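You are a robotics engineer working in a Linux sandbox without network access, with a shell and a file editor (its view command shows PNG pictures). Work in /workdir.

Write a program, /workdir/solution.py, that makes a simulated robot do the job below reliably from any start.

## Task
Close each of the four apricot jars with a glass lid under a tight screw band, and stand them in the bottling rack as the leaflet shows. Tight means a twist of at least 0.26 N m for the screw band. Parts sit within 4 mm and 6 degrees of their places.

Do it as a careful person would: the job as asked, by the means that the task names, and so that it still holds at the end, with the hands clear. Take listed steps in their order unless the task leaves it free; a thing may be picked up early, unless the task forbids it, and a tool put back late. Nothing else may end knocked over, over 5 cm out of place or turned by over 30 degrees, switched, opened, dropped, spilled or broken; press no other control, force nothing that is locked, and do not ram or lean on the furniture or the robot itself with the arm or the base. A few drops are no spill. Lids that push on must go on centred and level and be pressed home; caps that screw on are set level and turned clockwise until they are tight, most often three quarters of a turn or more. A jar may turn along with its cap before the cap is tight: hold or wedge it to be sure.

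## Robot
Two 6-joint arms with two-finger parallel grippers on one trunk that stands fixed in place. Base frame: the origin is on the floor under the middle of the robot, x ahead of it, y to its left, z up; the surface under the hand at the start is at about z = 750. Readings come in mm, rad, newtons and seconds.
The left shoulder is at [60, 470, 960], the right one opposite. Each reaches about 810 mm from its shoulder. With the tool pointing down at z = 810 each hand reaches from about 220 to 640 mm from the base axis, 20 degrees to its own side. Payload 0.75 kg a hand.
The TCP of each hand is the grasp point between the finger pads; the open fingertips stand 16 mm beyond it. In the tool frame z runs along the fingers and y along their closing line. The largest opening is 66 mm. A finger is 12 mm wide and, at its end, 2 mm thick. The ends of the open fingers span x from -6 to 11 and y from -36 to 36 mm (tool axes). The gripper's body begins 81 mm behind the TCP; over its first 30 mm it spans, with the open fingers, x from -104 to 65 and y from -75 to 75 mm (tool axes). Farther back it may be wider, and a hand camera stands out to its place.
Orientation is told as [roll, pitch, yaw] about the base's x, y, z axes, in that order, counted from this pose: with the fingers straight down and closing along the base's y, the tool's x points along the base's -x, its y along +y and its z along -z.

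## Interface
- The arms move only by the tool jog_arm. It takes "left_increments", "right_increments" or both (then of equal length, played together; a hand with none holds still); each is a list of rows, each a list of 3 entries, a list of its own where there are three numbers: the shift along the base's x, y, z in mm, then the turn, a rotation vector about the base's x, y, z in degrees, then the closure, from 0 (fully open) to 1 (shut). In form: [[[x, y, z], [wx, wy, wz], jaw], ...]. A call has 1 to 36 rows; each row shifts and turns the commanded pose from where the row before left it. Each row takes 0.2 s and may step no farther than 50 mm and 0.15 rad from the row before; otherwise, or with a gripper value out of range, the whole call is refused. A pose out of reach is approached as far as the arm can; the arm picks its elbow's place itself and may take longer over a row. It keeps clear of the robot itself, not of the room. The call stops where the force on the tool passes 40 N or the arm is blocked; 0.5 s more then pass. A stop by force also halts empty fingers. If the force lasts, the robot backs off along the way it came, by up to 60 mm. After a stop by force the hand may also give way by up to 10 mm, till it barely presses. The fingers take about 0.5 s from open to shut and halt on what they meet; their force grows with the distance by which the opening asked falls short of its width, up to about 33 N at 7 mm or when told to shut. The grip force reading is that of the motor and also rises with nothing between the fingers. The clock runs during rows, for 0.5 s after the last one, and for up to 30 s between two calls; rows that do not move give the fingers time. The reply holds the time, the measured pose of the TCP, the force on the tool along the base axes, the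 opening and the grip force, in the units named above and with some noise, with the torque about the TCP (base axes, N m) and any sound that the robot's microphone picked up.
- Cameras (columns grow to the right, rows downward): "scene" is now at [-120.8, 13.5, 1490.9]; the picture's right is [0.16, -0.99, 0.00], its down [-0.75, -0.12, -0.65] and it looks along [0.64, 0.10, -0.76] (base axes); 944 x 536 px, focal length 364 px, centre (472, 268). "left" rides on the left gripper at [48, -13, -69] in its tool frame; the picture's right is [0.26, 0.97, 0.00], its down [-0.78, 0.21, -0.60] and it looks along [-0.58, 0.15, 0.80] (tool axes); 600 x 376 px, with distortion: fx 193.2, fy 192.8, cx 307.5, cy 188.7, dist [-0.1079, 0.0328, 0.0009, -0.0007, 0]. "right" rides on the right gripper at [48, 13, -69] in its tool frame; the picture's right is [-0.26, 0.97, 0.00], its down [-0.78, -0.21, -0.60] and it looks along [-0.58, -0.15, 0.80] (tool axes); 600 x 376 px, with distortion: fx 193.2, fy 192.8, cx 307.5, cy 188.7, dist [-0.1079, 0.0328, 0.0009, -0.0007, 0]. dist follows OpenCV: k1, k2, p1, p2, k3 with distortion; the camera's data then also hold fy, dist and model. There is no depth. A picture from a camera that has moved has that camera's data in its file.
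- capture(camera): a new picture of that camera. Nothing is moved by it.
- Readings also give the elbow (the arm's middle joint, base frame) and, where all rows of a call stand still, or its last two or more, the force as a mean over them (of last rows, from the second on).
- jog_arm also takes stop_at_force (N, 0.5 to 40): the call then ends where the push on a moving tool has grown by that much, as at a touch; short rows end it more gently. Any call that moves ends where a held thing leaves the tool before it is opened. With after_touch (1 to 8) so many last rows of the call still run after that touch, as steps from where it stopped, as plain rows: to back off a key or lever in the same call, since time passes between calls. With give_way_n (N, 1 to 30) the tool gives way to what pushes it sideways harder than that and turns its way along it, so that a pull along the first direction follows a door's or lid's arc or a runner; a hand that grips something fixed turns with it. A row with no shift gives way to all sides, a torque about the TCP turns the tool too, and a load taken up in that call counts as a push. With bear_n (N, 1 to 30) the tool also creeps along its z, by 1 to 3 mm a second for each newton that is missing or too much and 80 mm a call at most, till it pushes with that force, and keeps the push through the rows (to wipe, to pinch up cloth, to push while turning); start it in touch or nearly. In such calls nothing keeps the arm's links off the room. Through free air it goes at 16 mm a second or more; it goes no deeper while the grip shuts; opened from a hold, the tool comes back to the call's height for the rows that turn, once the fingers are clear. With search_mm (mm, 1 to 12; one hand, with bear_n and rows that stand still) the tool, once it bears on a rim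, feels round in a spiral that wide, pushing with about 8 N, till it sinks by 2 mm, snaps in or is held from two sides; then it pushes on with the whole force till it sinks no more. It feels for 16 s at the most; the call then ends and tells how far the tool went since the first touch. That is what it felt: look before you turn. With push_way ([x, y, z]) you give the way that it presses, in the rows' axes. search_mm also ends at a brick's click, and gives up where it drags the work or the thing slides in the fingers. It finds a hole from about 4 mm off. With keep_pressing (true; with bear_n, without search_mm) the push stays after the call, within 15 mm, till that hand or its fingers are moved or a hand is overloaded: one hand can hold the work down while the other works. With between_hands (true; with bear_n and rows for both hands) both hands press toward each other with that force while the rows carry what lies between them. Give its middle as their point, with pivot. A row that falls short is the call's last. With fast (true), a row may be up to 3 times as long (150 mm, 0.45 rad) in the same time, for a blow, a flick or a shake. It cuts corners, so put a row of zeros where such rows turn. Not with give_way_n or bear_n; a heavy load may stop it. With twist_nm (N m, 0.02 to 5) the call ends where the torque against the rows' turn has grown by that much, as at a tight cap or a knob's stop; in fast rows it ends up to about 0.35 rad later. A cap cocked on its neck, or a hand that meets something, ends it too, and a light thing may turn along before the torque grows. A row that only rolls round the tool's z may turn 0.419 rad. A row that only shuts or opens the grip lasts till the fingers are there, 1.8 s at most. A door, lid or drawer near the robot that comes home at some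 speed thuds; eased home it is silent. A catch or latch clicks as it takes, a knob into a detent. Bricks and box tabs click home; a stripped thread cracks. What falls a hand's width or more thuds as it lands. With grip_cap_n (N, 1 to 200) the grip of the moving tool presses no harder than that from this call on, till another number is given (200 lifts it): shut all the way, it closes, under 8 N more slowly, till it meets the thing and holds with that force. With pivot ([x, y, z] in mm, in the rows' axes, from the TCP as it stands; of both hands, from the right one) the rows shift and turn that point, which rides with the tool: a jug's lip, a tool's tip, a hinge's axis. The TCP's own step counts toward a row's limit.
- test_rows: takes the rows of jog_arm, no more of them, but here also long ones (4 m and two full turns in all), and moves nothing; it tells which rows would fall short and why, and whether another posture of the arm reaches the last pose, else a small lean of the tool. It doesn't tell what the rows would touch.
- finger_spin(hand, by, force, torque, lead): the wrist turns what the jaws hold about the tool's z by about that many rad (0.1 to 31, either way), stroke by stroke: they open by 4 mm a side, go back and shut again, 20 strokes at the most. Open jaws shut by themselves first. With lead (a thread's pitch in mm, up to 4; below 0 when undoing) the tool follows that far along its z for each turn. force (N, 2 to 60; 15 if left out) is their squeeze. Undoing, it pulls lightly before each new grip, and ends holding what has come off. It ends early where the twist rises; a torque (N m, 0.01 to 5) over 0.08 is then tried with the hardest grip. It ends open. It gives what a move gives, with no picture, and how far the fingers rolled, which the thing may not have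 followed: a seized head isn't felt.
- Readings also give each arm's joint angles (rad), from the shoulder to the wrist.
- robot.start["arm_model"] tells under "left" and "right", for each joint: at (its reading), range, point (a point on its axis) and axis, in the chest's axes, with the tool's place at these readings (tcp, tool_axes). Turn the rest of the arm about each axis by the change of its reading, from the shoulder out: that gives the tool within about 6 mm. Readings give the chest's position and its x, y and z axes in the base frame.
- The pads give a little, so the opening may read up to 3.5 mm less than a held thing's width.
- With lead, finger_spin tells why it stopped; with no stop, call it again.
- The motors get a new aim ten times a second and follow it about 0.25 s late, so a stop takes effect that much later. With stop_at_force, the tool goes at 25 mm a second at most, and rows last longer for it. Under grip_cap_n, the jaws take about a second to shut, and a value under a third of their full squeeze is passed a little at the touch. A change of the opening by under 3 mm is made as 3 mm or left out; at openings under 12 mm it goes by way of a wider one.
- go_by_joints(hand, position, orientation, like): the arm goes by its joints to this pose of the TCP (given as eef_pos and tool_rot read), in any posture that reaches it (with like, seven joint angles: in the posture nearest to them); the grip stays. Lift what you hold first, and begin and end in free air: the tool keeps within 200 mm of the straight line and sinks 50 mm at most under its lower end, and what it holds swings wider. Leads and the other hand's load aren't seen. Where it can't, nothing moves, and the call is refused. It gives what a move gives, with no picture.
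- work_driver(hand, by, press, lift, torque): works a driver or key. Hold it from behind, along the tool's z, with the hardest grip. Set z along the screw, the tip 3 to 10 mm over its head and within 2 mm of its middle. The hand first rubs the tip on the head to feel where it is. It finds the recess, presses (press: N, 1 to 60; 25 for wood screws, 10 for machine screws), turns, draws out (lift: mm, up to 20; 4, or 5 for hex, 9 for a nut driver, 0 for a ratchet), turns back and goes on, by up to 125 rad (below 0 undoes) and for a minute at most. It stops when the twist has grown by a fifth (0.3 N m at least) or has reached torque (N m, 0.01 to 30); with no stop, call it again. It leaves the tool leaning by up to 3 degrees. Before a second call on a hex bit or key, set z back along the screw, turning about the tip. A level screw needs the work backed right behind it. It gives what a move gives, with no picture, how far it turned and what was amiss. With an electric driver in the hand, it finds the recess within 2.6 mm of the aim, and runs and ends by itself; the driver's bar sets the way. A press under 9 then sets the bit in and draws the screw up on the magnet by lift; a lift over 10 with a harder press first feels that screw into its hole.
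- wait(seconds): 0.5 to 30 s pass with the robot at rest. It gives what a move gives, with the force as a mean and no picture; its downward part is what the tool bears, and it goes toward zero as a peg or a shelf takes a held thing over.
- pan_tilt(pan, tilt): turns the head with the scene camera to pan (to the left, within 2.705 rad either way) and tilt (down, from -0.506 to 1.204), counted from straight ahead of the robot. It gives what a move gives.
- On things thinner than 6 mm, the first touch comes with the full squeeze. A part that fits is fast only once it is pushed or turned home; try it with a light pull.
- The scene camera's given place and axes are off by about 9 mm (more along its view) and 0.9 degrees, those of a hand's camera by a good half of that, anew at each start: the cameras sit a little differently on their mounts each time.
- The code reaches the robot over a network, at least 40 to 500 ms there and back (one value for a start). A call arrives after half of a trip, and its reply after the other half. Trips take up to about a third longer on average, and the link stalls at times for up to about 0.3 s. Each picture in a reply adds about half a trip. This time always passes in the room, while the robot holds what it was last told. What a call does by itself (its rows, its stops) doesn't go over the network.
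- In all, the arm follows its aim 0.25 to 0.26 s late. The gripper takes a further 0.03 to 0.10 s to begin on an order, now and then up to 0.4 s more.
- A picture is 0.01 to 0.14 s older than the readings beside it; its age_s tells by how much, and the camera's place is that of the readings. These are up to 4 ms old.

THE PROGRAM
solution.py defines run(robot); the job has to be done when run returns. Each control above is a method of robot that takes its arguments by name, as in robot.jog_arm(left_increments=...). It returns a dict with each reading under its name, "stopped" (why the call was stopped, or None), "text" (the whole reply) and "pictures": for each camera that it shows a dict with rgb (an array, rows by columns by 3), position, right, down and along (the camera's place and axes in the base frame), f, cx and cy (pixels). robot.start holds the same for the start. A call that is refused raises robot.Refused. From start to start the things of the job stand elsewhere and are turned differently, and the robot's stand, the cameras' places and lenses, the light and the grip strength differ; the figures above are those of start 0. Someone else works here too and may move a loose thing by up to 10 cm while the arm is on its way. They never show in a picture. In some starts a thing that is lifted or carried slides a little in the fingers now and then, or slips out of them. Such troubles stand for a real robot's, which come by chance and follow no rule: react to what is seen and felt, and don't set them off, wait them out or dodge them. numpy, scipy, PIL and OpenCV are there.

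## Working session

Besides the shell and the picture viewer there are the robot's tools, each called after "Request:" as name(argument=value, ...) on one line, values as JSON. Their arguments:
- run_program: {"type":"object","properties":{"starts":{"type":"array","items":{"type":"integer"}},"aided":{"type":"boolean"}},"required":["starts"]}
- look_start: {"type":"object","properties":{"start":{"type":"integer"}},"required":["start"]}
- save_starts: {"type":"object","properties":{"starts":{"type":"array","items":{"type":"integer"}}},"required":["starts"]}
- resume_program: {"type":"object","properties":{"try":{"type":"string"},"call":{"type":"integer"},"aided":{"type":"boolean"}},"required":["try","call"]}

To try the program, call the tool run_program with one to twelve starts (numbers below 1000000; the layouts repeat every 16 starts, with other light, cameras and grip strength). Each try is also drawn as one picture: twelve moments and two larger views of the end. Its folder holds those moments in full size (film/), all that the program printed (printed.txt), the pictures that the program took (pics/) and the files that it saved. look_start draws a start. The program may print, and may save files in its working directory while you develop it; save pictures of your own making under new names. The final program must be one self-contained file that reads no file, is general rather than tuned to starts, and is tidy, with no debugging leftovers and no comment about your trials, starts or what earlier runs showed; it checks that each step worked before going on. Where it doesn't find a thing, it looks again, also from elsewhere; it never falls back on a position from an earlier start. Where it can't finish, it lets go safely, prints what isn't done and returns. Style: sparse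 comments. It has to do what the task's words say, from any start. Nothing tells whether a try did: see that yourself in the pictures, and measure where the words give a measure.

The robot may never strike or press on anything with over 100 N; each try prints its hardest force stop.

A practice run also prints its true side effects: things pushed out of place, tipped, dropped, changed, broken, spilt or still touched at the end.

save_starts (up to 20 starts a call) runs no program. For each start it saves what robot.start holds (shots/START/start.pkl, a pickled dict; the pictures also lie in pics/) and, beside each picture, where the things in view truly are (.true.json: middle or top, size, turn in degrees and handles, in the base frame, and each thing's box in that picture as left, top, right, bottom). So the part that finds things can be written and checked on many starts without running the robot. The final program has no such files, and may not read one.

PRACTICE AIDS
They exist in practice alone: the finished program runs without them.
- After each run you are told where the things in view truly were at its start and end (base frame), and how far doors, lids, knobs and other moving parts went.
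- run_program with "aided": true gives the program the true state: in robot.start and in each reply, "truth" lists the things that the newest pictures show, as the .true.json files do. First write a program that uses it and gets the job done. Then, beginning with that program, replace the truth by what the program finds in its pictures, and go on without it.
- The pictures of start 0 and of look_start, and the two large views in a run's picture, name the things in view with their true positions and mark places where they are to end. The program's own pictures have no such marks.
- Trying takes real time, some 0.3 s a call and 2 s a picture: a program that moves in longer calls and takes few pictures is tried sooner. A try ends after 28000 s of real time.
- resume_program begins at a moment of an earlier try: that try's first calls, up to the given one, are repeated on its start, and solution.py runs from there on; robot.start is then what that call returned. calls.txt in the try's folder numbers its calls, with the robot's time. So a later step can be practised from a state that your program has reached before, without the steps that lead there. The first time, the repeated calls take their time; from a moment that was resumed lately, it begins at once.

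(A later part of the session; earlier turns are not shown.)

```bash
cd /workdir; cat runs/032_start50/log.txt | cut -c1-230
```

```text
   6 #5 survey j(651,112)1.3 j(606,377)1.3 j(546,-99)1.0 j(367,316)1.3 b(570,461)1.7 b(413,515,T20)1.5 b(498,-204)1.7 b(390,-219)1.7 l(372,427)1.7 l(520,386)1.7 l(589,-188)1.7 l(375,-19)1.6
  86 #52 prepared [array([  3.1,  -0.1,   1.1, -10.8,   2.6,   9. ,  -7.4,   1. ,  -2.9,  -1.5,  -1. ,  -0.6]), array([  2.5,  -0. ,  -0.8,  -2.6,  -1.4, -15.3,   0.3,   5. ,  -3.4,   0.9,   0.5,  -1.2])] [-3.   3.5  0. ]
  86 #53 survey j(658,125)1.3 j(614,390)1.3 j(373,327)1.3 j(554,-87)1.0 b(576,474)1.7 b(419,528,T20)1.5 b(507,-191)1.7 b(399,-207)1.7 l(527,399)1.7 l(597,-174)1.7 l(378,439)1.7 l(383,-8)1.6
  86 #53 pick open jar [658.6 125.7 804. ] T0 s1.30 jar err [ 0.6 -0.4 -0. ] T0 y64
 101 #55   inspect l open jar [658.8 125.3 804. ] T0 s0.96 jar err [ 0.7 -0.7  0. ] T0 y64 change 0.4
 107 #60   inspect l open jar [659.3 125.5 804. ] T0 s0.85 jar err [ 1.2 -0.5  0. ] T0 y64 change 0.5
 114 #63   grip l 55.1 [658.5 125.5 844.6]
 116 #65   hold l w54.8 [21.4  0.  34.4] [-31.   -0.5] open jar [635.7 139.4 828.9] T1 s0.00 jar err [-3.3  0.5 -0.1] T2 y64
 123 #69   hold l w54.4 [20.3  0.  36.7] [-29.6  -0.5] open jar [278.2  39.2 838.8] T1 s0.99 jar err [-1.2  0.7  1.8] T3 y30
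 132 #75   lowered l miss [ 0.2 -0.4  0.8] lean 32
 136 #78   inspect l open jar [281.6  38.2 792. ] T0 s1.02 jar err [ 0.2 -1.3  0. ] T0 y31 change 2.4
 140 #80 survey j(281,38)1.0 j(614,390)1.3 j(373,327)1.3 j(554,-87)1.0 b(419,528,T20)1.5 b(576,474)1.7 b(507,-191)1.7 b(399,-207)1.7 l(378,439)1.7 l(527,399)1.7 l(597,-174)1.7 l(382,-8)1.6
 140 #80 pick glass lid [383.   -8.2 772. ] T0 s1.61 lid err [-1.6 -0.2 -0. ] T0 y-76
 148 #83   inspect r glass lid [383.7  -8.8 772. ] T0 s1.72 lid err [-0.9 -0.7 -0. ] T0 y-76 change 0.9
 150 #85   inspect r glass lid [383.9  -8.7 772. ] T0 s1.68 lid err [-0.7 -0.7 -0. ] T0 y-76 change 0.2
 156 #88   grip r 32.2 [384.8  -9.2 790.3]
 158 #90   hold r w32.2 [-0.4  0.9 18.2] [-0.1  0.3] glass lid [385.1  -7.9 806.8] T0 s1.36 lid err [-0.4 -0.9 -1.2] T0 y-76
 162 #93   hold r w32.2 [-0.1  1.1 18.3] [-0.1  0.3] glass lid [290.8  53.9 896.4] T20 s1.49 lid err [-0.5 -0.7 -0.6] T20 y-76
 162 #93   inspect r open jar [280.   38.3 792. ] T0 s1.27 jar err [-1.4 -1.2  0. ] T0 y31 change 1.6
 168 #96   lowered r miss [ 0.4 -0.6 -0.4] lean 0
 171 #99   cover r off [-0.2  0.6 44. ] glass lid [279.8  38.9 836. ] T3 s1.69 lid err [-0.6 -0.6 -2. ] T0 y-79 | jar err [-1.4 -1.2  0. ] T0 y31
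 175 #101 survey J(280,38)1.3 j(613,390)1.3 j(373,327)1.3 j(554,-87)1.0 b(576,474)1.7 b(419,528,T20)1.5 b(507,-191)1.7 b(399,-207)1.7 l(527,398)1.7 l(378,439)1.7 l(597,-174)1.7
 175 #101 pick screw band [ 507.2 -191.8  771. ] T0 s1.66 band err [-0.1 -1.3 -0. ] T0 y0
 184 #105   inspect r screw band [ 507.8 -190.2  771. ] T0 s1.62 band err [ 0.5  0.3 -0. ] T0 y0 change 1.7
 187 #107   inspect r screw band [ 508.3 -190.   771. ] T0 s1.59 band err [1.  0.6 0. ] T0 y0 change 0.6
 195 #112   grip r 55.9 [ 507.1 -190.7  781.8]
 197 #114   hold r w55.9 [-1.3  1.   8.1] [0.4 0.1] screw band [ 508.3 -189.6  809.3] T0 s1.38 band err [ 0.9 -0.1  1.3] T1 y0
 200 #116   hold r w55.9 [-1.4  1.7  8.1] [0.4 0.1] screw band [287.1  54.  909.1] T20 s1.44 band err [-1.3 -0.6  1.1] T20 y32
 200 #116   inspect r jar with a lid [279.2  38.7 792. ] T0 s1.34 jar err [-2.2 -0.8  0. ] T0 y31 change 0.9
 206 #119   lowered r miss [0.8 0.2 1.5] lean 0
 209 #122   cover r off [ 0.2  0.5 46.8] screw band [279.4  39.2 838.8] T2 s1.64 band err [-1.  -0.4  0.8] T0 y34 | jar err [-1.2 -0.8  0. ] T0 y31
 213 #124 survey J(279,38)1.3 j(614,389)1.3 j(373,327)1.3 j(554,-87)1.0 b(576,474)1.7 b(419,528,T20)1.5 b(399,-207)1.7 l(378,439)1.7 l(527,399)1.7 l(597,-174)1.7
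 220 #127   inspect r jar with a loose band [280.3  37.7 792. ] T0 s0.80 jar err [-0.1 -1.8  0. ] T0 y31 change 1.5
 226 #130   grip r 56.6 [281.   32.8 804.8]
 231 #133   inspect l jar with a loose band [278.   42.7 792. ] T0 s1.31 jar err [-1.4  2.2  0. ] T0 y31 change 5.5
 236 #136   grip l 55.9 [278.3  43.1 847.4]
 242 #138   roll -120 [279.9  41.1 846.1] Tz 0.05 Fz 6.9 band err [-0.4  1.2 -5. ] T0 y-86 jar err [-0.4  1.2  0. ] T0 y31
 251 #143   grip l 55.9 [277.9  44.  846.7]
 257 #145   roll -118 [279.1  41.8 845.2] Tz 0.02 Fz 12.4 band err [-0.4  0.2 -3. ] T0 y155 jar err [-0.4  0.2  0. ] T0 y31
 268 #152   grip l 55.5 [277.6  41.4 845.8]
 274 #154   roll -119 [277.3  42.3 844.3] Tz 0.05 Fz 10.9 band err [-0.4  1.2 -2. ] T0 y34 jar err [-0.4  0.2  0. ] T0 y31
 285 #161   grip l 55.9 [279.5  42.5 846.2]
 291 #163   roll -119 [280.1  41.7 844.1] Tz 0.05 Fz 13.6 band err [-2.4  1.2 -1. ] T0 y-87 jar err [-2.4  1.2  0. ] T0 y31
 301 #169   grip l 55.9 [279.2  43.1 844.2]
 306 #171    reply jog_arm stopped in row 11 (left hand): the torque grew by the amount asked; the commanded pose is now the measured one ['stopped in row 11 (left hand): the torque grew by the amount asked; the commanded pose is 
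 306 #171   roll -69 [280.2  42.5 841.9] Tz -0.21 Fz -5.5 band err [-1.4  1.2  0. ] T0 y-150 jar err [-1.4  1.2  0. ] T0 y31
 310 #175   cover l off [ 2.8  0.6 42.5] screw band [280.8  43.3 834.5] T4 s1.71 band err [0.4 1.8 2.5] T0 y-149 | jar err [-2.4  1.2  0. ] T0 y31
 323 #181 survey J(277,42)1.3 j(614,389)1.3 j(373,327)1.3 j(554,-87)1.0 b(419,528,T20)1.5 b(576,474)1.7 b(399,-207)1.7 l(527,398)1.7 l(378,439)1.7 l(597,-174)1.7
 323 #181 pick closed jar [278.   42.7 792. ] T0 s1.31 jar err [-2.4  1.2  0. ] T0 y31
 327 #183   inspect l closed jar [281.   40.9 792. ] T0 s1.22 jar err [ 0.6 -0.6  0. ] T0 y31 change 3.5
 334 #188   inspect l closed jar [280.5  40.8 792. ] T0 s1.21 jar err [ 0.2 -0.8  0. ] T0 y31 change 0.5
 339 #191   grip l 55.9 [279.7  42.6 839.8]
 341 #193   hold l w55.9 [10.  -0.1 44.6] [-15.4   0.1] closed jar [280.1  41.8 824.2] T0 s1.11 jar err [-0.2 -0.7  2.2] T0 y32
 346 #196   hold l w55.9 [11.3  0.2 43.3] [-15.4   0. ] closed jar [544.5 101.8 857.2] T1 s1.22 jar err [0.3 0.2 2.2] T1 y55
 355 #202   lowered l miss [-1.   0.7  2.3] lean 16
 359 #205   cover l off [ 1.   0.1 38.5] screw band [548.4  99.2 846.5] T2 s1.46 band err [ 1.2 -0.4 -1.5] T0 y-125 | jar err [ 0.3 -0.5  0. ] T0 y55
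 362 #207 survey J(547,99)0.0 j(614,388)1.3 j(554,-87)1.0 j(373,327)1.3 b(419,528,T20)1.5 b(576,474)1.7 b(399,-207)1.7 l(597,-174)1.7 l(378,439)1.7 l(527,399)1.7
 362 #207 pick open jar [373.6 327.3 804. ] T0 s1.25 jar err [-0.6 -0.6 -0. ] T0 y-151
 367 #209   inspect l open jar [374.8 328.4 804. ] T0 s1.00 jar err [ 0.6  0.5 -0. ] T0 y-151 change 1.6
 370 #211   inspect l open jar [374.5 328.3 804. ] T0 s0.99 jar err [ 0.2  0.4 -0. ] T0 y-151 change 0.3
 376 #214   grip l 55.9 [373.5 328.2 840.7]
 378 #216   hold l w50.0 [-2.   0.5 44.4] [ 0.1 -0.2] open jar [376.3 329.3 830. ] T0 s0.88 jar err [ 0.1  0.4 -0. ] T0 y-146
 383 #219   hold l w50.0 [-1.8  0.5 44.5] [ 0.  -0.2] open jar [319.    0.7 840.2] T0 s0.78 jar err [0.4 0.1 2.2] T0 y173
 390 #223   lowered l miss [-0.9 -0.1  1.7] lean 0
 393 #226   inspect l open jar [319.1  -0.2 792. ] T0 s0.88 jar err [ 0.5 -0.9  0. ] T0 y173 change 0.9
 397 #228 survey J(547,99)0.0 j(319,0)0.9 j(614,389)1.3 j(554,-87)1.0 b(419,528,T20)1.5 b(576,474)1.7 b(399,-207)1.7 l(378,439)1.7 l(597,-174)1.7 l(527,399)1.7
 397 #228 pick glass lid [527.6 399.1 772. ] T0 s1.69 lid err [-1.3 -0.4  0. ] T0 y-113
 403 #231   inspect l glass lid [528.6 398.9 772. ] T0 s1.69 lid err [-0.4 -0.6 -0. ] T0 y-113 change 1.0
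 407 #234   inspect l glass lid [529.1 398.8 772. ] T0 s1.61 lid err [ 0.1 -0.7 -0. ] T0 y-113 change 0.5
 414 #238   grip l 31.8 [529.8 398.5 791.5]
 415 #240   hold l w31.8 [ 0.3  0.2 19.4] [-0.2  0.1] glass lid [532.  397.4 807.4] T1 s1.40 lid err [ 0.  -0.2 -0.6] T1 y-113
 420 #243   hold l w31.8 [ 0.8  0.6 20.6] [-0.2  0.1] glass lid [326.4 -16.8 894.7] T20 s1.44 lid err [-0.3 -0.5  0.7] T19 y-166
 420 #243   inspect l open jar [318.7   0.4 792. ] T0 s0.88 jar err [ 0.2 -0.3  0. ] T0 y173 change 0.7
 430 #249   lowered l miss [-0.4 -0.3  0.6] lean 0
 433 #252   cover l off [-0.4 -0.5 47.1] glass lid [318.3  -0.1 839.1] T3 s1.73 lid err [-0.2 -0.7  1.1] T0 y-167 | jar err [ 0.2 -0.3  0. ] T0 y173
 437 #254 survey J(547,99)0.0 J(318,0)0.9 j(614,389)1.3 j(554,-87)1.0 b(419,528,T20)1.5 b(576,474)1.7 b(399,-207)1.7 l(378,439)1.7 l(597,-174)1.7
 437 #254 pick screw band [ 399.2 -207.1  771. ] T0 s1.71 band err [-1.2 -1.2 -0. ] T0 y-152
 443 #256   inspect r screw band [ 400.9 -206.2  771. ] T0 s1.69 band err [ 0.5 -0.2 -0. ] T0 y-152 change 2.0
 445 #258   inspect r screw band [ 401.5 -205.8  771. ] T0 s1.63 band err [1.1 0.2 0. ] T0 y-152 change 0.7
 451 #261   grip r 54.0 [ 400.5 -207.2  781.3]
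 452 #263   hold r w54.0 [-1.5  1.4  8.6] [0.  0.2] screw band [ 401.7 -204.9  808.7] T0 s1.47 band err [0.3 0.1 0.7] T1 y-153
 455 #265   hold r w54.0 [-2.1  2.2  8.3] [0.  0.2] screw band [325.6  15.4 907.5] T20 s1.42 band err [-0.9 -1.3  0.5] T20 y-134
 455 #265   inspect r jar with a lid [317.   -0.3 792. ] T0 s1.37 jar err [-1.6 -1.   0. ] T0 y173 change 1.9
 461 #268   lowered r miss [-0.1 -0.7  1.5] lean 0
 465 #271   cover r off [-0.7 -0.8 46.7] screw band [316.2  -1.2 838.7] T3 s1.63 band err [-1.3 -0.9  0.7] T0 y-133 | jar err [-0.6 -0.   0. ] T0 y174
 469 #273 survey J(547,99)0.0 J(316,0)1.4 j(614,389)1.3 j(554,-87)1.0 b(576,474)1.7 b(419,528,T20)1.5 l(378,439)1.7 l(597,-174)1.7
 475 #276 !! TROUBLE in inspect the jar with a loose band is not where it was
 475 #276 hands off
 486 #282 survey J(547,99)0.0 J(316,0)1.4 j(614,389)1.3 j(555,-87)1.0 b(419,528,T20)1.5 b(576,474)1.7 l(378,439)1.7 l(597,-174)1.7
 495 #286   inspect r jar with a loose band [317.5  -0.8 792. ] T0 s0.87 jar err [-0.1 -0.4  0. ] T0 y174 change 0.7
 502 #290   grip r 57.0 [316.2  -8.  802.4]
 507 #293   inspect l jar with a loose band [314.2   1.  792. ] T0 s1.32 jar err [-1.4  2.3  0. ] T0 y174 change 3.7
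 514 #297   grip l 54.8 [314.7  -0.  851.1]
 519 #299   roll -119 [315.1  -0.8 848. ] Tz 0.18 Fz 7.7 band err [-1.4  2.3 -5. ] T0 y111 jar err [-1.4  2.3  0. ] T0 y174
 530 #305   grip l 54.4 [314.3   0.7 848.2]
 536 #307    reply jog_arm stopped in row 16 (left hand): the torque grew by the amount asked; the commanded pose is now the measured one ['stopped in row 16 (left hand): the torque grew by the amount asked; the commanded pose is 
 536 #307   roll -116 [316.   -0.8 847.1] Tz -0.06 Fz -3.6 band err [-0.3  1.3 -4. ] T0 y-5 jar err [-0.3  1.3  0. ] T0 y174
 541 #311   cover l off [ 2.3 -1.2 46.3] screw band [316.5  -0.2 838.4] T2 s1.62 band err [0.9 0.1 1.4] T0 y-4 | jar err [-1.4  2.3 -1. ] T0 y174
 553 #317 survey J(547,99)0.0 J(314,1)1.3 j(614,390)1.3 j(554,-87)1.0 b(419,528,T20)1.5 b(576,474)1.7 l(597,-174)1.7 l(378,439)1.7
 553 #317 pick closed jar [314.2   1.  792. ] T0 s1.32 jar err [-1.4  2.3  0. ] T0 y174
 558 #319   inspect l closed jar [317.7  -2.  792. ] T0 s1.13 jar err [ 2.1 -0.7  0. ] T0 y174 change 4.6
 563 #323   inspect l closed jar [317.6  -2.3 792. ] T0 s1.10 jar err [ 2. -1.  0.] T0 y174 change 0.3
 570 #326   grip l 55.9 [317.1  -3.2 838.9]
 572 #328   hold l w55.9 [ 6.4  0.5 39.5] [-8.1 -0.2] closed jar [316.8  -0.4 827. ] T1 s1.27 jar err [ 0.2 -0.1  6. ] T1 y174
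 577 #331   hold l w55.9 [ 6.4  0.8 39.5] [-8.1 -0.2] closed jar [546.2 189.9 856.9] T0 s1.33 jar err [1.4 0.3 4.9] T1 y-165
 586 #337   lowered l miss [ 0.9 -0.3  4.8] lean 9
 590 #340   cover l off [ 1.1 -0.9 42. ] screw band [548.1 187.8 850. ] T2 s1.45 band err [ 1.3 -0.8 -2. ] T0 y16 | jar err [0.1 0.  0. ] T0 y-166
 593 #342 survey J(546,98)0.0 J(546,188)0.0 j(614,390)1.3 j(554,-87)1.0 b(576,474)1.7 b(419,528,T20)1.5 l(378,439)1.7 l(597,-174)1.7
 593 #342 pick open jar [614.  390.7 804. ] T0 s1.26 jar err [ 0.   1.8 -0. ] T0 y-75
 598 #344   inspect l open jar [615.1 388.9 804. ] T0 s0.92 jar err [ 1.1 -0.  -0. ] T0 y-75 change 2.1
 601 #346   inspect l open jar [615.1 388.5 804. ] T0 s0.85 jar err [ 1.1 -0.4 -0. ] T0 y-75 change 0.4
 606 #349   grip l 56.2 [614.6 387.8 839.5]
 609 #351   hold l w49.6 [-1.2  0.5 45. ] [0.2 0.3] open jar [615.7 389.5 825. ] T1 s0.77 jar err [1.7 0.7 0. ] T1 y-70
 615 #355   hold l w49.2 [ 0.7  0.2 47. ] [-1.7  0.3] open jar [317.    3.  837.2] T2 s0.78 jar err [-0.6  0.3  1.2] T2 y-119
 624 #361   lowered l miss [-0.1  0.5  0.6] lean 2
 628 #364   inspect l open jar [320.3  -0.6 792. ] T0 s0.88 jar err [ 0.8 -0.3  0. ] T0 y-119 change 0.7
 632 #366 survey J(546,98)0.0 J(546,188)0.0 j(320,0)0.9 j(554,-87)1.0 b(576,474)1.7 b(419,528,T20)1.5 l(378,439)1.7 l(597,-174)1.7
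 632 #366 pick glass lid [378.9 439.8 772. ] T0 s1.67 lid err [-0.9 -0.1 -0. ] T0 y-29
 637 #369   inspect l glass lid [379.9 439.7 772. ] T0 s1.63 lid err [ 0.1 -0.3 -0. ] T0 y-29 change 1.0
 643 #374   inspect l glass lid [380.  439.6 772. ] T0 s1.60 lid err [ 0.2 -0.3 -0. ] T0 y-29 change 0.1
 649 #377   grip l 31.8 [380.7 439.5 791.1]
 650 #379   hold l w31.8 [-0.1  0.7 21. ] [-0.  0.] glass lid [382.2 439.8 806.2] T0 s1.55 lid err [ 0.4 -0.2 -1.8] T0 y-29
 654 #381   hold l w31.8 [-0.1  0.2 21.1] [0. 0.] glass lid [329.5 -18.6 895.8] T20 s1.55 lid err [ 0.9 -0.3  0.8] T20 y-82
 654 #381   inspect l open jar [319.7  -0.5 792. ] T0 s0.91 jar err [ 0.1 -0.2  0. ] T0 y-119 change 0.6
 661 #385   lowered l miss [0.1 0.4 0.8] lean 0
 664 #388   cover l off [-0.1  1.2 47.1] glass lid [319.6   0.7 839.1] T3 s1.72 lid err [ 0.1 -0.   1.1] T0 y-81 | jar err [ 0.1 -0.2  0. ] T0 y-119
 668 #390 survey J(546,98)0.0 J(546,188)0.0 J(319,0)0.9 j(554,-87)1.0 b(576,474)1.7 b(419,528,T20)1.5 l(597,-174)1.7
 668 #390 pick screw band [576.8 474.8 771. ] T0 s1.67 band err [ 1.1  1.  -0. ] T0 y-90
 674 #393   inspect l screw band [576.  472.5 771. ] T0 s1.52 band err [ 0.3 -1.2 -0. ] T0 y-90 change 2.4
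 681 #399   inspect l screw band [576.4 472.5 771. ] T0 s1.42 band err [ 0.8 -1.2 -0. ] T0 y-90 change 0.4
 687 #402   grip l 55.9 [575.5 473.  780.8]
 689 #404   hold l w55.9 [-0.7  0.7  9.9] [ 0.2 -0.2] screw band [578.7 473.6 806.7] T1 s1.35 band err [ 1.1 -0.1 -0.3] T1 y-90
 693 #407   hold l w55.9 [-0.3  0.5 10.1] [ 0.2 -0.1] screw band [326.5 -13.7 904.4] T19 s1.24 band err [-0.1  1.6  3.4] T19 y-154
 693 #407   inspect l jar with a lid [319.3   0.7 792. ] T0 s1.39 jar err [-0.2  1.   0. ] T0 y-119 change 1.2
 703 #413   lowered l miss [0.7 0.4 2.6] lean 0
 706 #416   cover l off [ 1.  -0.2 46. ] screw band [320.4   0.5 838.1] T5 s1.50 band err [ 0.8 -0.2  0.1] T0 y-154 | jar err [-0.2 -0.   0. ] T0 y-119
 710 #418 survey J(546,98)0.0 J(546,188)0.0 J(319,0)1.4 j(554,-87)1.0 b(419,528,T20)1.5 l(597,-174)1.7
 718 #422   inspect r jar with a loose band [320.7   0.9 792. ] T0 s0.91 jar err [1.1 0.2 0. ] T0 y-119 change 1.3
 729 #429   grip r 56.6 [319.7  -4.9 803.2]
 734 #432   inspect l jar with a loose band [318.1   3.8 792. ] T0 s1.30 jar err [-1.5  2.1  0. ] T0 y-119 change 3.9
 740 #436   grip l 54.0 [318.1   4.5 847.6]
 746 #438    reply jog_arm stopped in row 16 (left hand): the torque grew by the amount asked; the commanded pose is now the measured one ['stopped in row 16 (left hand): the torque grew by the amount asked; the commanded pose is 
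 746 #438   roll -115 [320.    2.6 846.4] Tz -0.09 Fz 4.3 band err [-1.5  1.1 -5. ] T0 y91 jar err [-1.5  1.1  0. ] T0 y-119
 751 #442   cover l off [ 2.2 -0.3 46.4] screw band [320.2   3.5 838.4] T2 s1.61 band err [0.7 0.8 1.4] T0 y91 | jar err [-1.5  1.1  0. ] T0 y-119
 765 #449 survey J(546,98)0.0 J(546,188)0.0 J(318,3)1.3 j(554,-87)1.0 b(419,528,T20)1.5 l(597,-174)1.7
 765 #449 pick closed jar [318.1   3.8 792. ] T0 s1.30 jar err [-1.5  1.1  0. ] T0 y-119
 769 #451   inspect l closed jar [321.9   2.4 792. ] T0 s1.05 jar err [ 2.3 -0.3  0. ] T0 y-119 change 4.0
 773 #454   inspect l closed jar [321.7   2.1 792. ] T0 s1.00 jar err [ 2.2 -0.6  0. ] T0 y-119 change 0.3
 781 #459   grip l 55.9 [320.5   3.5 838.3]
 783 #461   hold l w55.9 [-0.9  0.4 37.7] [ 0.2 -0.1] closed jar [321.4   4.1 828.3] T1 s1.19 jar err [0.9 0.4 7.3] T1 y-119
 787 #464   hold l w55.9 [-0.7  0.3 38. ] [ 0.1 -0.1] closed jar [455.7 100.7 857.7] T0 s1.20 jar err [0.5 0.4 6.7] T1 y-104
 796 #470   lowered l miss [ 1.3 -0.7  6.7] lean 1
 800 #473   cover l off [ 1.9 -0.6 43.9] screw band [460.3  98.3 851.9] T5 s1.51 band err [ 2.1 -1.  -1.1] T0 y105 | jar err [ 0.2 -0.4  0. ] T0 y-104
 803 #475 survey J(548,99)0.0 J(547,189)0.0 J(458,98)0.0 j(554,-87)1.0 b(419,528,T20)1.5 l(597,-174)1.7
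 803 #475 pick open jar [554.9 -87.5 804. ] T0 s1.03 jar err [ 1.  -2.1 -0. ] T0 y-27
 808 #477   inspect r open jar [553.6 -85.  804. ] T0 s1.02 jar err [-0.3  0.4 -0. ] T0 y-27 change 2.8
 811 #479   inspect r open jar [553.7 -84.8 804. ] T0 s1.00 jar err [-0.2  0.6  0. ] T0 y-27 change 0.2
 817 #482   grip r 56.2 [553.4 -85.3 842.7]
 819 #484   hold r w50.7 [ 9.9  0.9 41.6] [-15.8  -0.1] open jar [550.8 -84.4 826.4] T1 s0.81 jar err [-2.1 -1.   2.4] T1 y-25
 822 #486   hold r w50.7 [10.   1.1 41.7] [-15.8  -0.1] open jar [318.8  -1.1 837.8] T0 s0.87 jar err [-1.8 -1.8  1.8] T1 y-4
 828 #489   lowered r miss [0.5 0.8 2.5] lean 17
 831 #492   inspect r open jar [321.3   1.5 792. ] T0 s1.09 jar err [-1.2 -1.2  0. ] T0 y-4 change 2.0
 835 #494 survey J(548,99)0.0 J(547,189)0.0 J(458,98)0.0 j(321,1)1.1 b(419,528,T20)1.5 l(597,-174)1.7
 835 #494 pick glass lid [ 597.5 -175.   772. ] T0 s1.71 lid err [-1.7 -0.8  0. ] T0 y38
 840 #497   inspect r glass lid [ 598.9 -173.8  772. ] T0 s1.63 lid err [-0.4  0.4 -0. ] T0 y38 change 1.8
 843 #499   inspect r glass lid [ 598.8 -173.6  772. ] T0 s1.50 lid err [-0.5  0.6 -0. ] T0 y38 change 0.3
 849 #503   grip r 31.8 [ 595.5 -176.8  793.4]
 851 #505   hold r w31.8 [-0.1  0.4 22.3] [-7.8 -0.1] glass lid [ 602.1 -172.6  806.7] T8 s1.38 lid err [ 1.9  0.6 -0.3] T0 y37
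 854 #506    reply go_by_joints stopped (right hand): the held thing left the tool; the commanded pose is now the measured one ['heard: thud', 'stopped (right hand): the held thing left the tool; the commanded pose is now the meas
 854 #506 !! TROUBLE in travel the arm was stopped
 854 #506 hands off
 863 #512 survey J(548,99)0.0 J(547,189)0.0 J(458,98)0.0 j(321,1)1.1 b(419,528,T20)1.5 l(376,13)1.5
 863 #512 pick glass lid [376.   13.9 772. ] T0 s1.47 lid err [-1.5 -1.  -0. ] T0 y81
 871 #516   inspect l glass lid [377.3  13.3 772. ] T0 s1.63 lid err [-0.2 -1.6  0. ] T0 y81 change 1.5
 877 #522   inspect l glass lid [377.   13.6 772. ] T0 s1.55 lid err [-0.5 -1.3  0. ] T0 y81 change 0.4
 885 #527   grip l 40.7 [375.7  15.  789.9]
 885 #527 !! TROUBLE in pick the fingers missed the glass lid
 885 #527 hands off
 896 #534 survey J(548,99)0.0 J(547,189)0.0 J(458,98)0.0 j(294,0)1.5 b(419,528,T20)1.5 l(372,12)1.7
 896 #534 !! TROUBLE in fetch_jar there is no free place to work
 896 #534 hands off
 900 #537 survey J(548,99)0.0 J(547,189)0.0 J(458,98)0.0 j(294,0)1.5 b(419,528,T20)1.5 l(372,12)1.7
 900 #537 !! TROUBLE in fetch_jar there is no free place to work
 900 #537 hands off
 904 #540 survey J(548,99)0.0 J(547,189)0.0 J(458,98)0.0 j(294,0)1.5 b(419,528,T20)1.5 l(372,13)1.7
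 904 #540 !! TROUBLE in fetch_jar there is no free place to work
 904 #540 hands off
 909 #542 hands off
 912 #544 end
```

View /workdir/runs/032_start50/film.png

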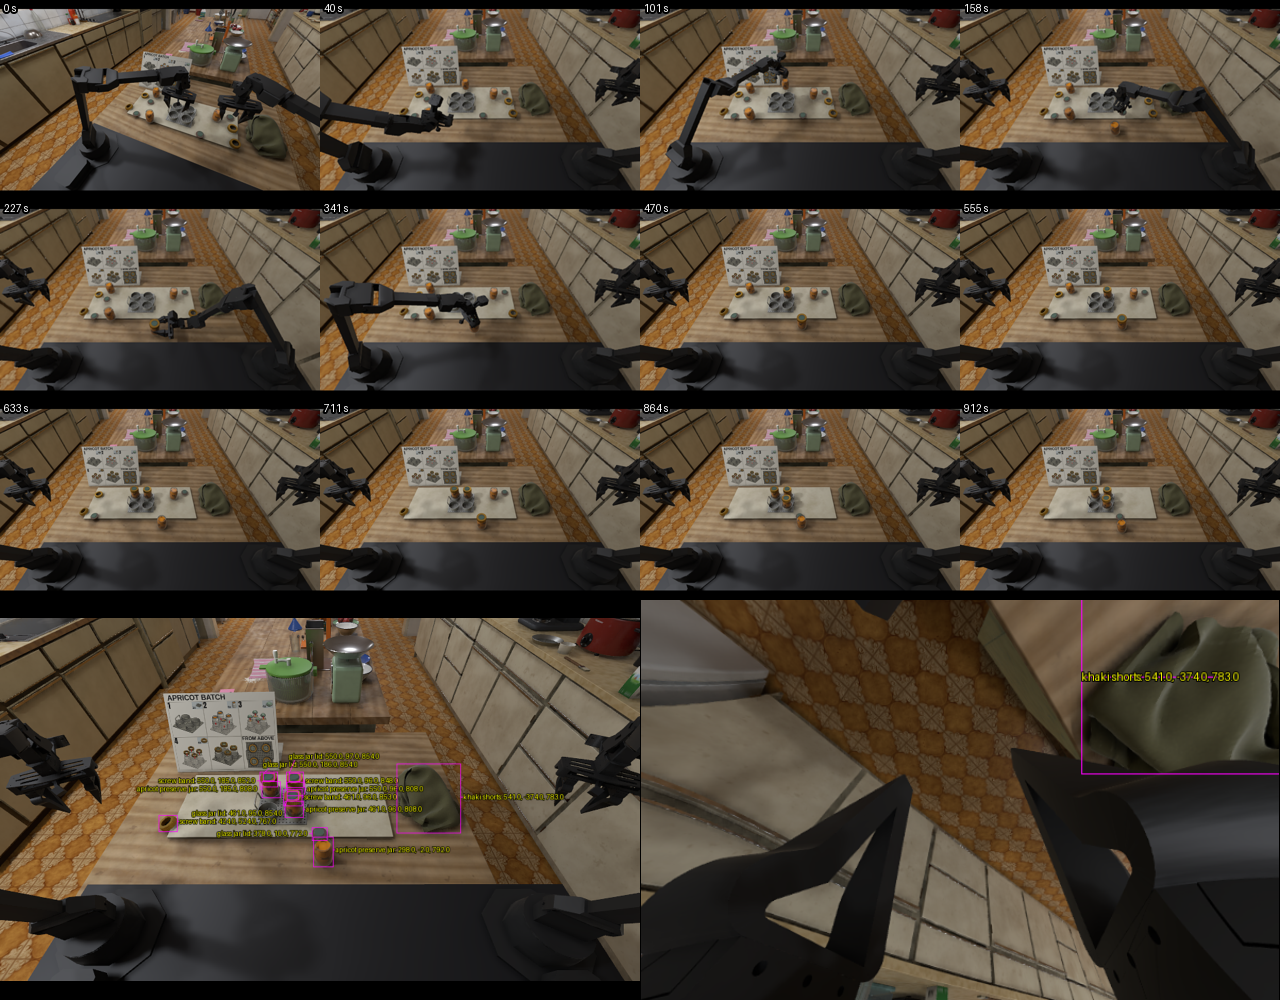

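```bash
cd /workdir; ls runs/032_start50 runs/032_start50/film; cat runs/032_start50/printed.txt | head; grep -hE "TROUBLE|reply|roll|cover|lowered" runs/032_start51/log.txt | cut -c1-200
```

```text
runs/032_start50:
calls.txt
film
film.png
fits.pkl
log.txt
pics
printed.txt
solution.py
states.txt

runs/032_start50/film:
00_0s.png
01_40s.png
02_101s.png
03_158s.png
04_227s.png
05_341s.png
06_470s.png
07_555s.png
08_633s.png
09_711s.png
10_864s.png
11_912s.png
Not done: 1 of the 4 jars are not closed and in the rack, because there is no free place to work.
  98 #69   lowered l miss [ 0.1 -1.2  3.6] lean 2
 135 #100   lowered l miss [ 1.1 -2.9  7.5] lean 1
 138 #103   cover l off [ 0.8 -0.3 47.6] glass lid [320.6  -2.  839.7] T3 s1.70 lid err [ 1.1 -1.1  1.7] T0 y-164 | jar err [ 0.3 -0.9  0. ] T0 y-118
 168 #126   lowered r miss [ 0.9 -0.7  0.1] lean 1
 171 #129   cover r off [ 0.7 -0.  44.8] screw band [318.7  -3.3 836.8] T2 s1.66 band err [-0.9 -1.4 -1.2] T0 y73 | jar err [-1.5 -1.4  0. ] T0 y-119
 180 #134 !! TROUBLE in inspect the jar with a loose band is not where it was
 217 #159    reply jog_arm stopped in row 14 (left hand): the torque grew by the amount asked; the commanded pose is now the measured one ['stopped in row 14 (left hand): the torque grew by the amount
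 217 #159   roll -90 [323.1  -0.6 844.3] Tz -0.08 Fz 3.0 band err [-0.5 -0.  -5. ] T0 y-9 jar err [-0.5  1.   0. ] T0 y-118
 220 #163   cover l off [ 1.4  0.5 47.3] screw band [319.4   0.6 839.3] T3 s1.63 band err [0.8 0.4 2.3] T0 y-7 | jar err [-0.5  1.   0. ] T0 y-118
 256 #189   lowered l miss [ 0.5 -2.4  6.9] lean 24
 260 #192   cover l off [ 1.2 -1.7 46.3] screw band [554.3  45.1 854.3] T0 s1.62 band err [0.6 0.  1.3] T0 y10 | jar err [-0.6  1.7  0. ] T0 y-101
 287 #213   lowered r miss [ 0.3 -1.4 -0. ] lean 8
 316 #237   lowered r miss [ 0.3 -0.5  0.2] lean 4
 319 #240   cover r off [ 1.2  1.1 42.3] glass lid [321.2  -1.5 834.4] T1 s1.70 lid err [-0.3 -0.7 -3.6] T0 y-72 | jar err [-1.5 -1.8  0. ] T0 y-71
 344 #260   lowered l miss [-0.9  0.1  3.5] lean 0
 347 #263   cover l off [-0.5  0.2 48. ] screw band [322.1  -0.5 840.1] T3 s1.64 band err [ 1.5 -0.7  2.1] T0 y-104 | jar err [ 2.1 -0.9  0. ] T0 y-71
 357 #269 !! TROUBLE in inspect the jar with a loose band is not where it was
 371 #278 !! TROUBLE in inspect the jar with a loose band is not where it was
 386 #287 !! TROUBLE in inspect the jar with a loose band is not where it was
 425 #315    reply jog_arm stopped in row 15 (left hand): the torque grew by the amount asked; the commanded pose is now the measured one ['stopped in row 15 (left hand): the torque grew by the amount
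 425 #315   roll -97 [321.1   2.2 845.9] Tz -0.02 Fz 0.2 band err [-1.8 -0.9 -5. ] T1 y168 jar err [-1.8  0.1  0. ] T1 y-71
 428 #319   cover l off [ 3.3  1.2 47.6] screw band [321.    3.5 839.6] T4 s1.64 band err [1.4 0.3 1.6] T1 y168 | jar err [-1.8  0.1 -1. ] T1 y-71
 461 #343   lowered l miss [ 1.7 -1.1  7.1] lean 17
 464 #346   cover l off [ 2.  -1.  44.9] screw band [555.3 135.3 852.9] T1 s1.63 band err [ 1.2  0.2 -0.1] T0 y-169 | jar err [-0.8  1.3  0. ] T0 y-48
 484 #361    reply go_by_joints stopped (left hand): the arm was blocked; the commanded pose is now the measured one ['stops so far: 1', 'stopped (left hand): the arm was blocked; the commanded pose i
 484 #361 !! TROUBLE in travel the arm was stopped
 509 #379    reply jog_arm stopped in row 6 (right hand): the held thing left the tool; the commanded pose is now the measured one ['stops so far: 1', 'stopped in row 6 (right hand): the held thing le
 509 #379 !! TROUBLE in pick the arm was stopped
 522 #387 !! TROUBLE in inspect the open jar is not where it was
 534 #395 !! TROUBLE in pick the open jar is out of reach
 547 #403 !! TROUBLE in inspect the open jar is not where it was
```

```bash
cd /workdir; sed -n '/#346/,$p' runs/032_start51/log.txt | cut -c1-260; echo; grep -hE "TROUBLE|reply|roll|cover|lowered" runs/032_start48/log.txt | cut -c1-190
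```

```text
 464 #346   cover l off [ 2.  -1.  44.9] screw band [555.3 135.3 852.9] T1 s1.63 band err [ 1.2  0.2 -0.1] T0 y-169 | jar err [-0.8  1.3  0. ] T0 y-48
 467 #348 survey J(552,46)0.0 J(553,136)0.0 j(638,255)1.4 j(668,-162)1.2 b(586,421)1.5 b(502,-266)1.6 l(594,-74)1.7 l(574,500)1.5
 467 #348 pick open jar [638.6 255.5 804. ] T0 s1.38 jar err [-1.2 -2.1 -0. ] T0 y3
 471 #350   inspect l open jar [639.8 258.  804. ] T0 s0.87 jar err [ 0.   0.3 -0. ] T0 y3 change 2.7
 473 #352   inspect l open jar [639.5 257.8 804. ] T0 s0.89 jar err [-0.2  0.1 -0. ] T0 y3 change 0.3
 479 #357   grip l 50.2 [637.9 257.5 848.1]
 480 #359   hold l w50.2 [ 9.6  0.5 43.2] [-16.   0.] open jar [638.9 257.4 827.9] T1 s0.88 jar err [ 1.2 -0.3 -1.1] T1 y2
 484 #361    reply go_by_joints stopped (left hand): the arm was blocked; the commanded pose is now the measured one ['stops so far: 1', 'stopped (left hand): the arm was blocked; the commanded pose is now the measured one']
 484 #361 !! TROUBLE in travel the arm was stopped
 484 #361 hands off
 491 #367 survey J(552,46)0.0 J(553,136)0.0 j(668,-162)1.2 b(586,421)1.5 b(502,-266)1.6 l(594,-74)1.7 l(574,500)1.5 j(650,274)0.7
 491 #367 pick open jar [ 668.8 -162.7  804. ] T0 s1.25 jar err [-0.  -0.2 -0. ] T0 y-160
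 496 #369   inspect r open jar [ 670.5 -161.3  804. ] T0 s1.21 jar err [1.7 1.2 0. ] T0 y-160 change 2.2
 500 #373   inspect r open jar [ 671.6 -161.9  804. ] T0 s1.08 jar err [2.8 0.5 0. ] T0 y-160 change 1.2
 506 #378   grip r 51.2 [ 669.  -163.8  852. ]
 509 #379    reply jog_arm stopped in row 6 (right hand): the held thing left the tool; the commanded pose is now the measured one ['stops so far: 1', 'stopped in row 6 (right hand): the held thing left the tool; the commanded pose is now the measured one']
 509 #379 !! TROUBLE in pick the arm was stopped
 509 #379 hands off
 516 #385 survey J(552,46)0.0 J(553,136)0.0 b(586,421)1.5 b(502,-266)1.6 l(594,-74)1.7 l(574,500)1.5 j(677,283,T82)0.7 j(694,-161,T77)0.9
 516 #385 pick open jar [ 694.7 -161.2  791.3] T78 s0.89 jar err [-27.1   5.5  12.3] T90 y-90
 522 #387 !! TROUBLE in inspect the open jar is not where it was
 522 #387 hands off
 529 #393 survey J(552,46)0.0 J(553,136)0.0 b(586,421)1.5 b(502,-266)1.6 l(594,-74)1.7 l(574,500)1.5 j(649,273)0.7 j(694,-161,T77)0.9
 529 #393 pick open jar [ 694.5 -161.2  791.2] T78 s0.89 jar err [-27.3   5.5  12.2] T90 y-90
 534 #395   inspect r open jar [ 721.6 -168.7  783.9] T91 s0.85 jar err [-0.2 -2.   4.9] T90 y-90 change 88.8
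 534 #395 !! TROUBLE in pick the open jar is out of reach
 534 #395 hands off
 542 #401 survey J(552,46)0.0 J(553,136)0.0 b(586,421)1.5 b(502,-266)1.6 l(594,-74)1.7 l(574,500)1.5 j(651,274)0.7 j(694,-161,T77)0.9
 542 #401 pick open jar [ 694.3 -161.3  791.3] T78 s0.90 jar err [-27.5   5.4  12.3] T90 y-90
 547 #403 !! TROUBLE in inspect the open jar is not where it was
 547 #403 hands off
 555 #408 hands off
 557 #410 end

  21 #17 !! TROUBLE in travel no clear way for the left arm
  23 #19 !! TROUBLE in travel no clear way for the left arm
 126 #91   lowered r miss [-2.3  0.1  0.7] lean 37
 157 #117   lowered r miss [ 0.4 -0.3  0.1] lean 1
 160 #120   cover r off [ 1.1  0.5 42.6] glass lid [318.2   1.3 834.6] T3 s1.70 lid err [ 1.1 -0.3 -3.4] T0 y23 | jar err [ 0.  -0.8  0. ] T0 y98
 187 #141   lowered l miss [-0.1  0.3  1.6] lean 1
 191 #144   cover l off [ 0.3  0.5 46.6] screw band [318.    1.3 838.6] T2 s1.62 band err [ 0.9 -1.4  0.6] T0 y-127 | jar err [ 0.7 -1.9  0. ] T0 y98
 224 #169    reply jog_arm stopped in row 14 (left hand): the torque grew by the amount asked; the commanded pose is now the measured one ['stopped in row 14 (left hand): the torque grew by 
 224 #169   roll -86 [319.9   3.4 846.8] Tz -0.04 Fz 2.9 band err [-2.7 -0.7 -5. ] T1 y148 jar err [-2.7 -0.7  0. ] T1 y98
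 228 #173   cover l off [ 3.3  1.8 45.4] screw band [318.7   4.8 837.4] T4 s1.63 band err [ 0.6  0.1 -0.6] T1 y149 | jar err [-1.7 -0.7 -1. ] T1 y98
 259 #196   lowered r miss [2.8 0.1 6. ] lean 17
 262 #199   cover r off [ 2.1 -0.3 45.3] screw band [ 554.6 -102.7  853.3] T0 s1.73 band err [ 1.3 -1.1  0.3] T0 y124 | jar err [-0.9 -0.7  0. ] T0 y74
 291 #221   lowered l miss [ 1.  -2.   2.5] lean 0
 322 #244   lowered l miss [0.3 0.8 0.2] lean 0
 326 #247   cover l off [-0.1  0.1 45.4] glass lid [319.   -2.2 837.4] T3 s1.72 lid err [ 0.9 -0.9 -0.6] T0 y136 | jar err [ 1.  -0.9  0. ] T0 y171
 356 #272   lowered l miss [ 1.1 -1.   2.7] lean 1
 360 #275   cover l off [ 1.4 -1.3 46.5] screw band [319.9  -2.8 838.5] T3 s1.61 band err [ 1.8 -1.4  0.5] T0 y-154 | jar err [ 0.4 -0.1  0. ] T0 y171
 390 #296    reply jog_arm stopped in row 14 (left hand): the torque grew by the amount asked; the commanded pose is now the measured one ['stopped in row 14 (left hand): the torque grew by 
 390 #296   roll -86 [320.2  -0.8 847.4] Tz -0.07 Fz 2.8 band err [-3.  -1.3 -5. ] T1 y119 jar err [-3.  -0.3  0. ] T1 y171
 394 #300   cover l off [ 3.   2.1 45.9] screw band [320.    1.4 838. ] T4 s1.66 band err [-0.   0.8 -0. ] T1 y119 | jar err [-2.  -1.3 -1. ] T1 y171
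 428 #325   lowered l miss [ 2.1 -0.6  9.9] lean 33
 428 #325 !! TROUBLE in rack_jar the jar did not go into its cup
 433 #329    reply go_by_joints stopped (left hand): the force on the tool passed its limit at 40 N (the readings are from after the stop); the commanded pose is now the measured one ['stops
 433 #329 !! TROUBLE in travel the arm was stopped
 435 #330    reply jog_arm stopped in row 1 (left hand): the force on the tool changed by as much as was asked; the commanded pose now lies on the row's line, as far along as the tool got ['
 445 #336 !! TROUBLE in inspect the closed jar is not where it was
 457 #344 !! TROUBLE in inspect the closed jar is not where it was
 469 #352 !! TROUBLE in inspect the closed jar is not where it was
 482 #360 !! TROUBLE in inspect the closed jar is not where it was
```

```bash
cd /workdir; grep -hE "TROUBLE|reply|roll|cover|lowered|survey" runs/032_start49/log.txt | cut -c1-190
```

```text
   6 #5 survey j(417,-193)1.3 j(597,146)1.2 j(416,151)1.3 b(601,-375)1.4 b(695,-330)1.4 b(513,324)1.3 b(618,324)1.3 l(557,235)1.6 l(584,-186)1.5 l(436,-335)1.6 l(517,397)1.3 j(693,-72)0.9
  75 #53 survey j(436,-192)1.3 j(613,146)1.2 j(431,150)1.3 b(622,-377)1.5 b(716,-331)1.4 b(527,323)1.3 b(632,324)1.3 l(572,234)1.5 l(603,-186)1.5 l(456,-337)1.6 l(531,395)1.3 j(711,-71)0.9
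 113 #72   lowered r miss [-1.1  0.5 -0.4] lean 51
 119 #77 survey j(338,1)1.4 j(436,-192)1.3 j(613,146)1.2 j(431,150)1.3 b(622,-376)1.5 b(716,-331)1.4 b(527,323)1.3 b(632,324)1.3 l(572,234)1.5 l(456,-337)1.6 l(603,-187)1.5 l(531,395)1.2
 150 #100   lowered r miss [-0.2 -0.4  0.4] lean 0
 153 #103   cover r off [ 0.2 -0.2 43.2] glass lid [339.    1.1 835.2] T2 s1.70 lid err [-0.  -0.6 -2.8] T0 y46 | jar err [-1.3 -0.4  0. ] T0 y-141
 157 #105 survey J(338,1)1.3 j(436,-192)1.3 j(613,145)1.2 j(431,150)1.3 b(622,-377)1.5 b(715,-331)1.5 b(527,323)1.3 b(632,324)1.3 l(572,234)1.5 l(603,-186)1.5 l(531,395)1.3
 184 #124   lowered r miss [-0.1  0.3  1.1] lean 1
 188 #127   cover r off [ 0.4  0.9 46.3] screw band [339.    1.3 838.3] T2 s1.60 band err [-0.  -0.4  0.3] T0 y-121 | jar err [-0.4 -1.2  0. ] T0 y-141
 191 #129 survey J(338,0)1.4 j(436,-191)1.3 j(613,146)1.2 j(431,150)1.3 b(716,-331)1.4 b(527,323)1.3 b(632,324)1.3 l(572,234)1.5 l(603,-187)1.5 l(531,395)1.3
 222 #148    reply jog_arm stopped in row 16 (left hand): the torque grew by the amount asked; the commanded pose is now the measured one ['stopped in row 16 (left hand): the torque grew by 
 222 #148   roll -105 [340.    4.6 845.6] Tz -0.02 Fz -2.1 band err [-1.8  0.  -5. ] T1 y133 jar err [-1.8  0.  -0. ] T1 y-142
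 226 #152   cover l off [ 2.3  1.  46.2] screw band [340.5   4.8 838.2] T2 s1.68 band err [-0.5  1.1 -0.8] T1 y133 | jar err [-2.8  0.  -2. ] T1 y-142
 237 #158 survey J(338,3)1.4 j(436,-191)1.3 j(613,146)1.2 j(431,150)1.3 b(716,-331)1.4 b(527,323)1.3 b(632,324)1.3 l(572,234)1.6 l(603,-186)1.5 l(531,395)1.3
 265 #179   lowered r miss [1.1 0.1 7. ] lean 33
 268 #182   cover r off [ 0.4 -0.6 45.6] screw band [602.9 -51.4 853.6] T0 s1.65 band err [-0.6 -0.3  0.6] T0 y110 | jar err [-1.   0.2 -0. ] T0 y-165
 271 #184 survey J(602,-50)0.0 j(436,-191)1.3 j(613,145)1.2 j(431,150)1.3 b(716,-331)1.4 b(527,323)1.3 b(632,324)1.3 l(572,234)1.6 l(603,-186)1.5 l(531,395)1.3
 296 #201   lowered l miss [ 0.1  2.9 -0.6] lean 0
 302 #206 survey J(602,-50)0.0 j(339,3)0.9 j(436,-192)1.3 j(613,146)1.2 b(716,-331)1.4 b(527,323)1.3 b(632,324)1.3 l(572,234)1.5 l(603,-186)1.5 l(531,395)1.3
 314 #214 !! TROUBLE in pick the fingers missed the glass lid
 322 #220 survey J(602,-50)0.0 j(339,3)0.9 j(436,-192)1.3 j(613,146)1.2 b(716,-331)1.5 b(527,323)1.3 b(632,324)1.3 l(603,-186)1.5 l(571,231)1.5 l(531,395)1.2
 339 #232 !! TROUBLE in pick the fingers missed the glass lid
 347 #238 survey J(602,-50)0.0 j(339,3)0.9 j(436,-192)1.3 j(613,146)1.2 b(716,-331)1.4 b(527,323)1.3 b(632,324)1.3 l(603,-186)1.5 l(569,229)1.5 l(531,396)1.3
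 363 #250 !! TROUBLE in pick the fingers missed the glass lid
 371 #256 survey J(602,-50)0.0 j(339,3)0.9 j(436,-191)1.3 j(613,145)1.2 b(716,-331)1.5 b(527,323)1.3 b(632,324)1.3 l(570,229)1.5 l(603,-186)1.5 l(531,395)1.3
 401 #278   lowered l miss [-0.9  0.9  0.9] lean 1
 404 #281   cover l off [-0.4 -0.1 44.6] glass lid [338.9   2.8 836.6] T2 s1.74 lid err [-1.1  0.  -1.4] T0 y123 | jar err [-0.7  1.1 -0. ] T0 y44
 407 #283 survey J(602,-50)0.0 J(339,2)0.9 j(436,-192)1.3 j(613,145)1.2 b(716,-331)1.4 b(527,323)1.3 b(632,324)1.3 l(603,-186)1.5 l(531,396)1.3
 437 #305   lowered l miss [-0.2  0.3  0.4] lean 8
 440 #308   cover l off [-0.5 -0.6 45.7] screw band [338.6   2.5 837.6] T2 s1.66 band err [-1.4  0.7 -0.4] T0 y-142 | jar err [-0.9  1.4 -0. ] T0 y44
 444 #310 survey J(602,-50)0.0 J(339,3)1.4 j(436,-192)1.3 j(613,145)1.2 b(716,-331)1.4 b(527,323)1.3 l(603,-186)1.5 l(531,395)1.3
 483 #337    reply jog_arm stopped in row 16 (left hand): the torque grew by the amount asked; the commanded pose is now the measured one ['stopped in row 16 (left hand): the torque grew by 
 483 #337   roll -103 [340.4   4.4 845.7] Tz -0.03 Fz 2.0 band err [-1.7 -0.3 -5. ] T1 y114 jar err [-1.7 -0.3 -0. ] T1 y44
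 487 #341   cover l off [ 0.7  1.6 45.4] screw band [339.    5.  837.4] T5 s1.73 band err [-1.   1.2 -1.6] T1 y114 | jar err [-0.7 -0.3 -2. ] T1 y44
 498 #347 survey J(602,-50)0.0 J(338,3)1.3 j(436,-192)1.3 j(613,145)1.2 b(716,-331)1.4 b(527,323)1.3 l(603,-186)1.5 l(531,395)1.3
 526 #367   lowered l miss [ 5.7 -4.8 25.2] lean 43
 526 #367 !! TROUBLE in rack_jar the jar did not go into its cup
 530 #370    reply go_by_joints stopped (left hand): the held thing left the tool; the commanded pose is now the measured one ['stopped (left hand): the held thing left the tool; the command
 530 #370 !! TROUBLE in travel the arm was stopped
 535 #371    reply jog_arm stopped in row 5 (left hand): the force on the tool changed by as much as was asked; the commanded pose now lies on the row's line, as far along as the tool got ["
 541 #375 survey J(607,-67)0.0 j(436,-192)1.3 j(613,145)1.2 j(536,11)1.1 b(716,-331)1.4 b(527,323)1.3 l(603,-186)1.5 l(531,395)1.2 b(486,20)0.6
 557 #385 !! TROUBLE in pick the fingers missed the open jar
 565 #391 survey J(607,-67)0.0 j(436,-193)1.3 j(613,145)1.2 j(537,18)1.1 b(716,-331)1.4 b(527,323)1.3 l(603,-186)1.5 l(531,395)1.3 b(498,28)0.8
 571 #393 !! TROUBLE in inspect the open jar is not where it was
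 579 #399 survey J(607,-67)0.0 j(436,-192)1.3 j(613,145)1.2 j(537,18)1.1 b(716,-331)1.4 b(527,323)1.3 l(603,-186)1.5 l(531,395)1.3 b(499,28)0.8
 596 #410 !! TROUBLE in pick the fingers missed the open jar
 604 #416 survey J(607,-67)0.0 j(436,-192)1.3 j(613,145)1.2 j(540,24)1.0 b(716,-331)1.5 b(527,323)1.3 l(603,-186)1.5 l(531,396)1.3 b(492,34)0.7
 609 #418 !! TROUBLE in inspect the open jar is not where it was
```

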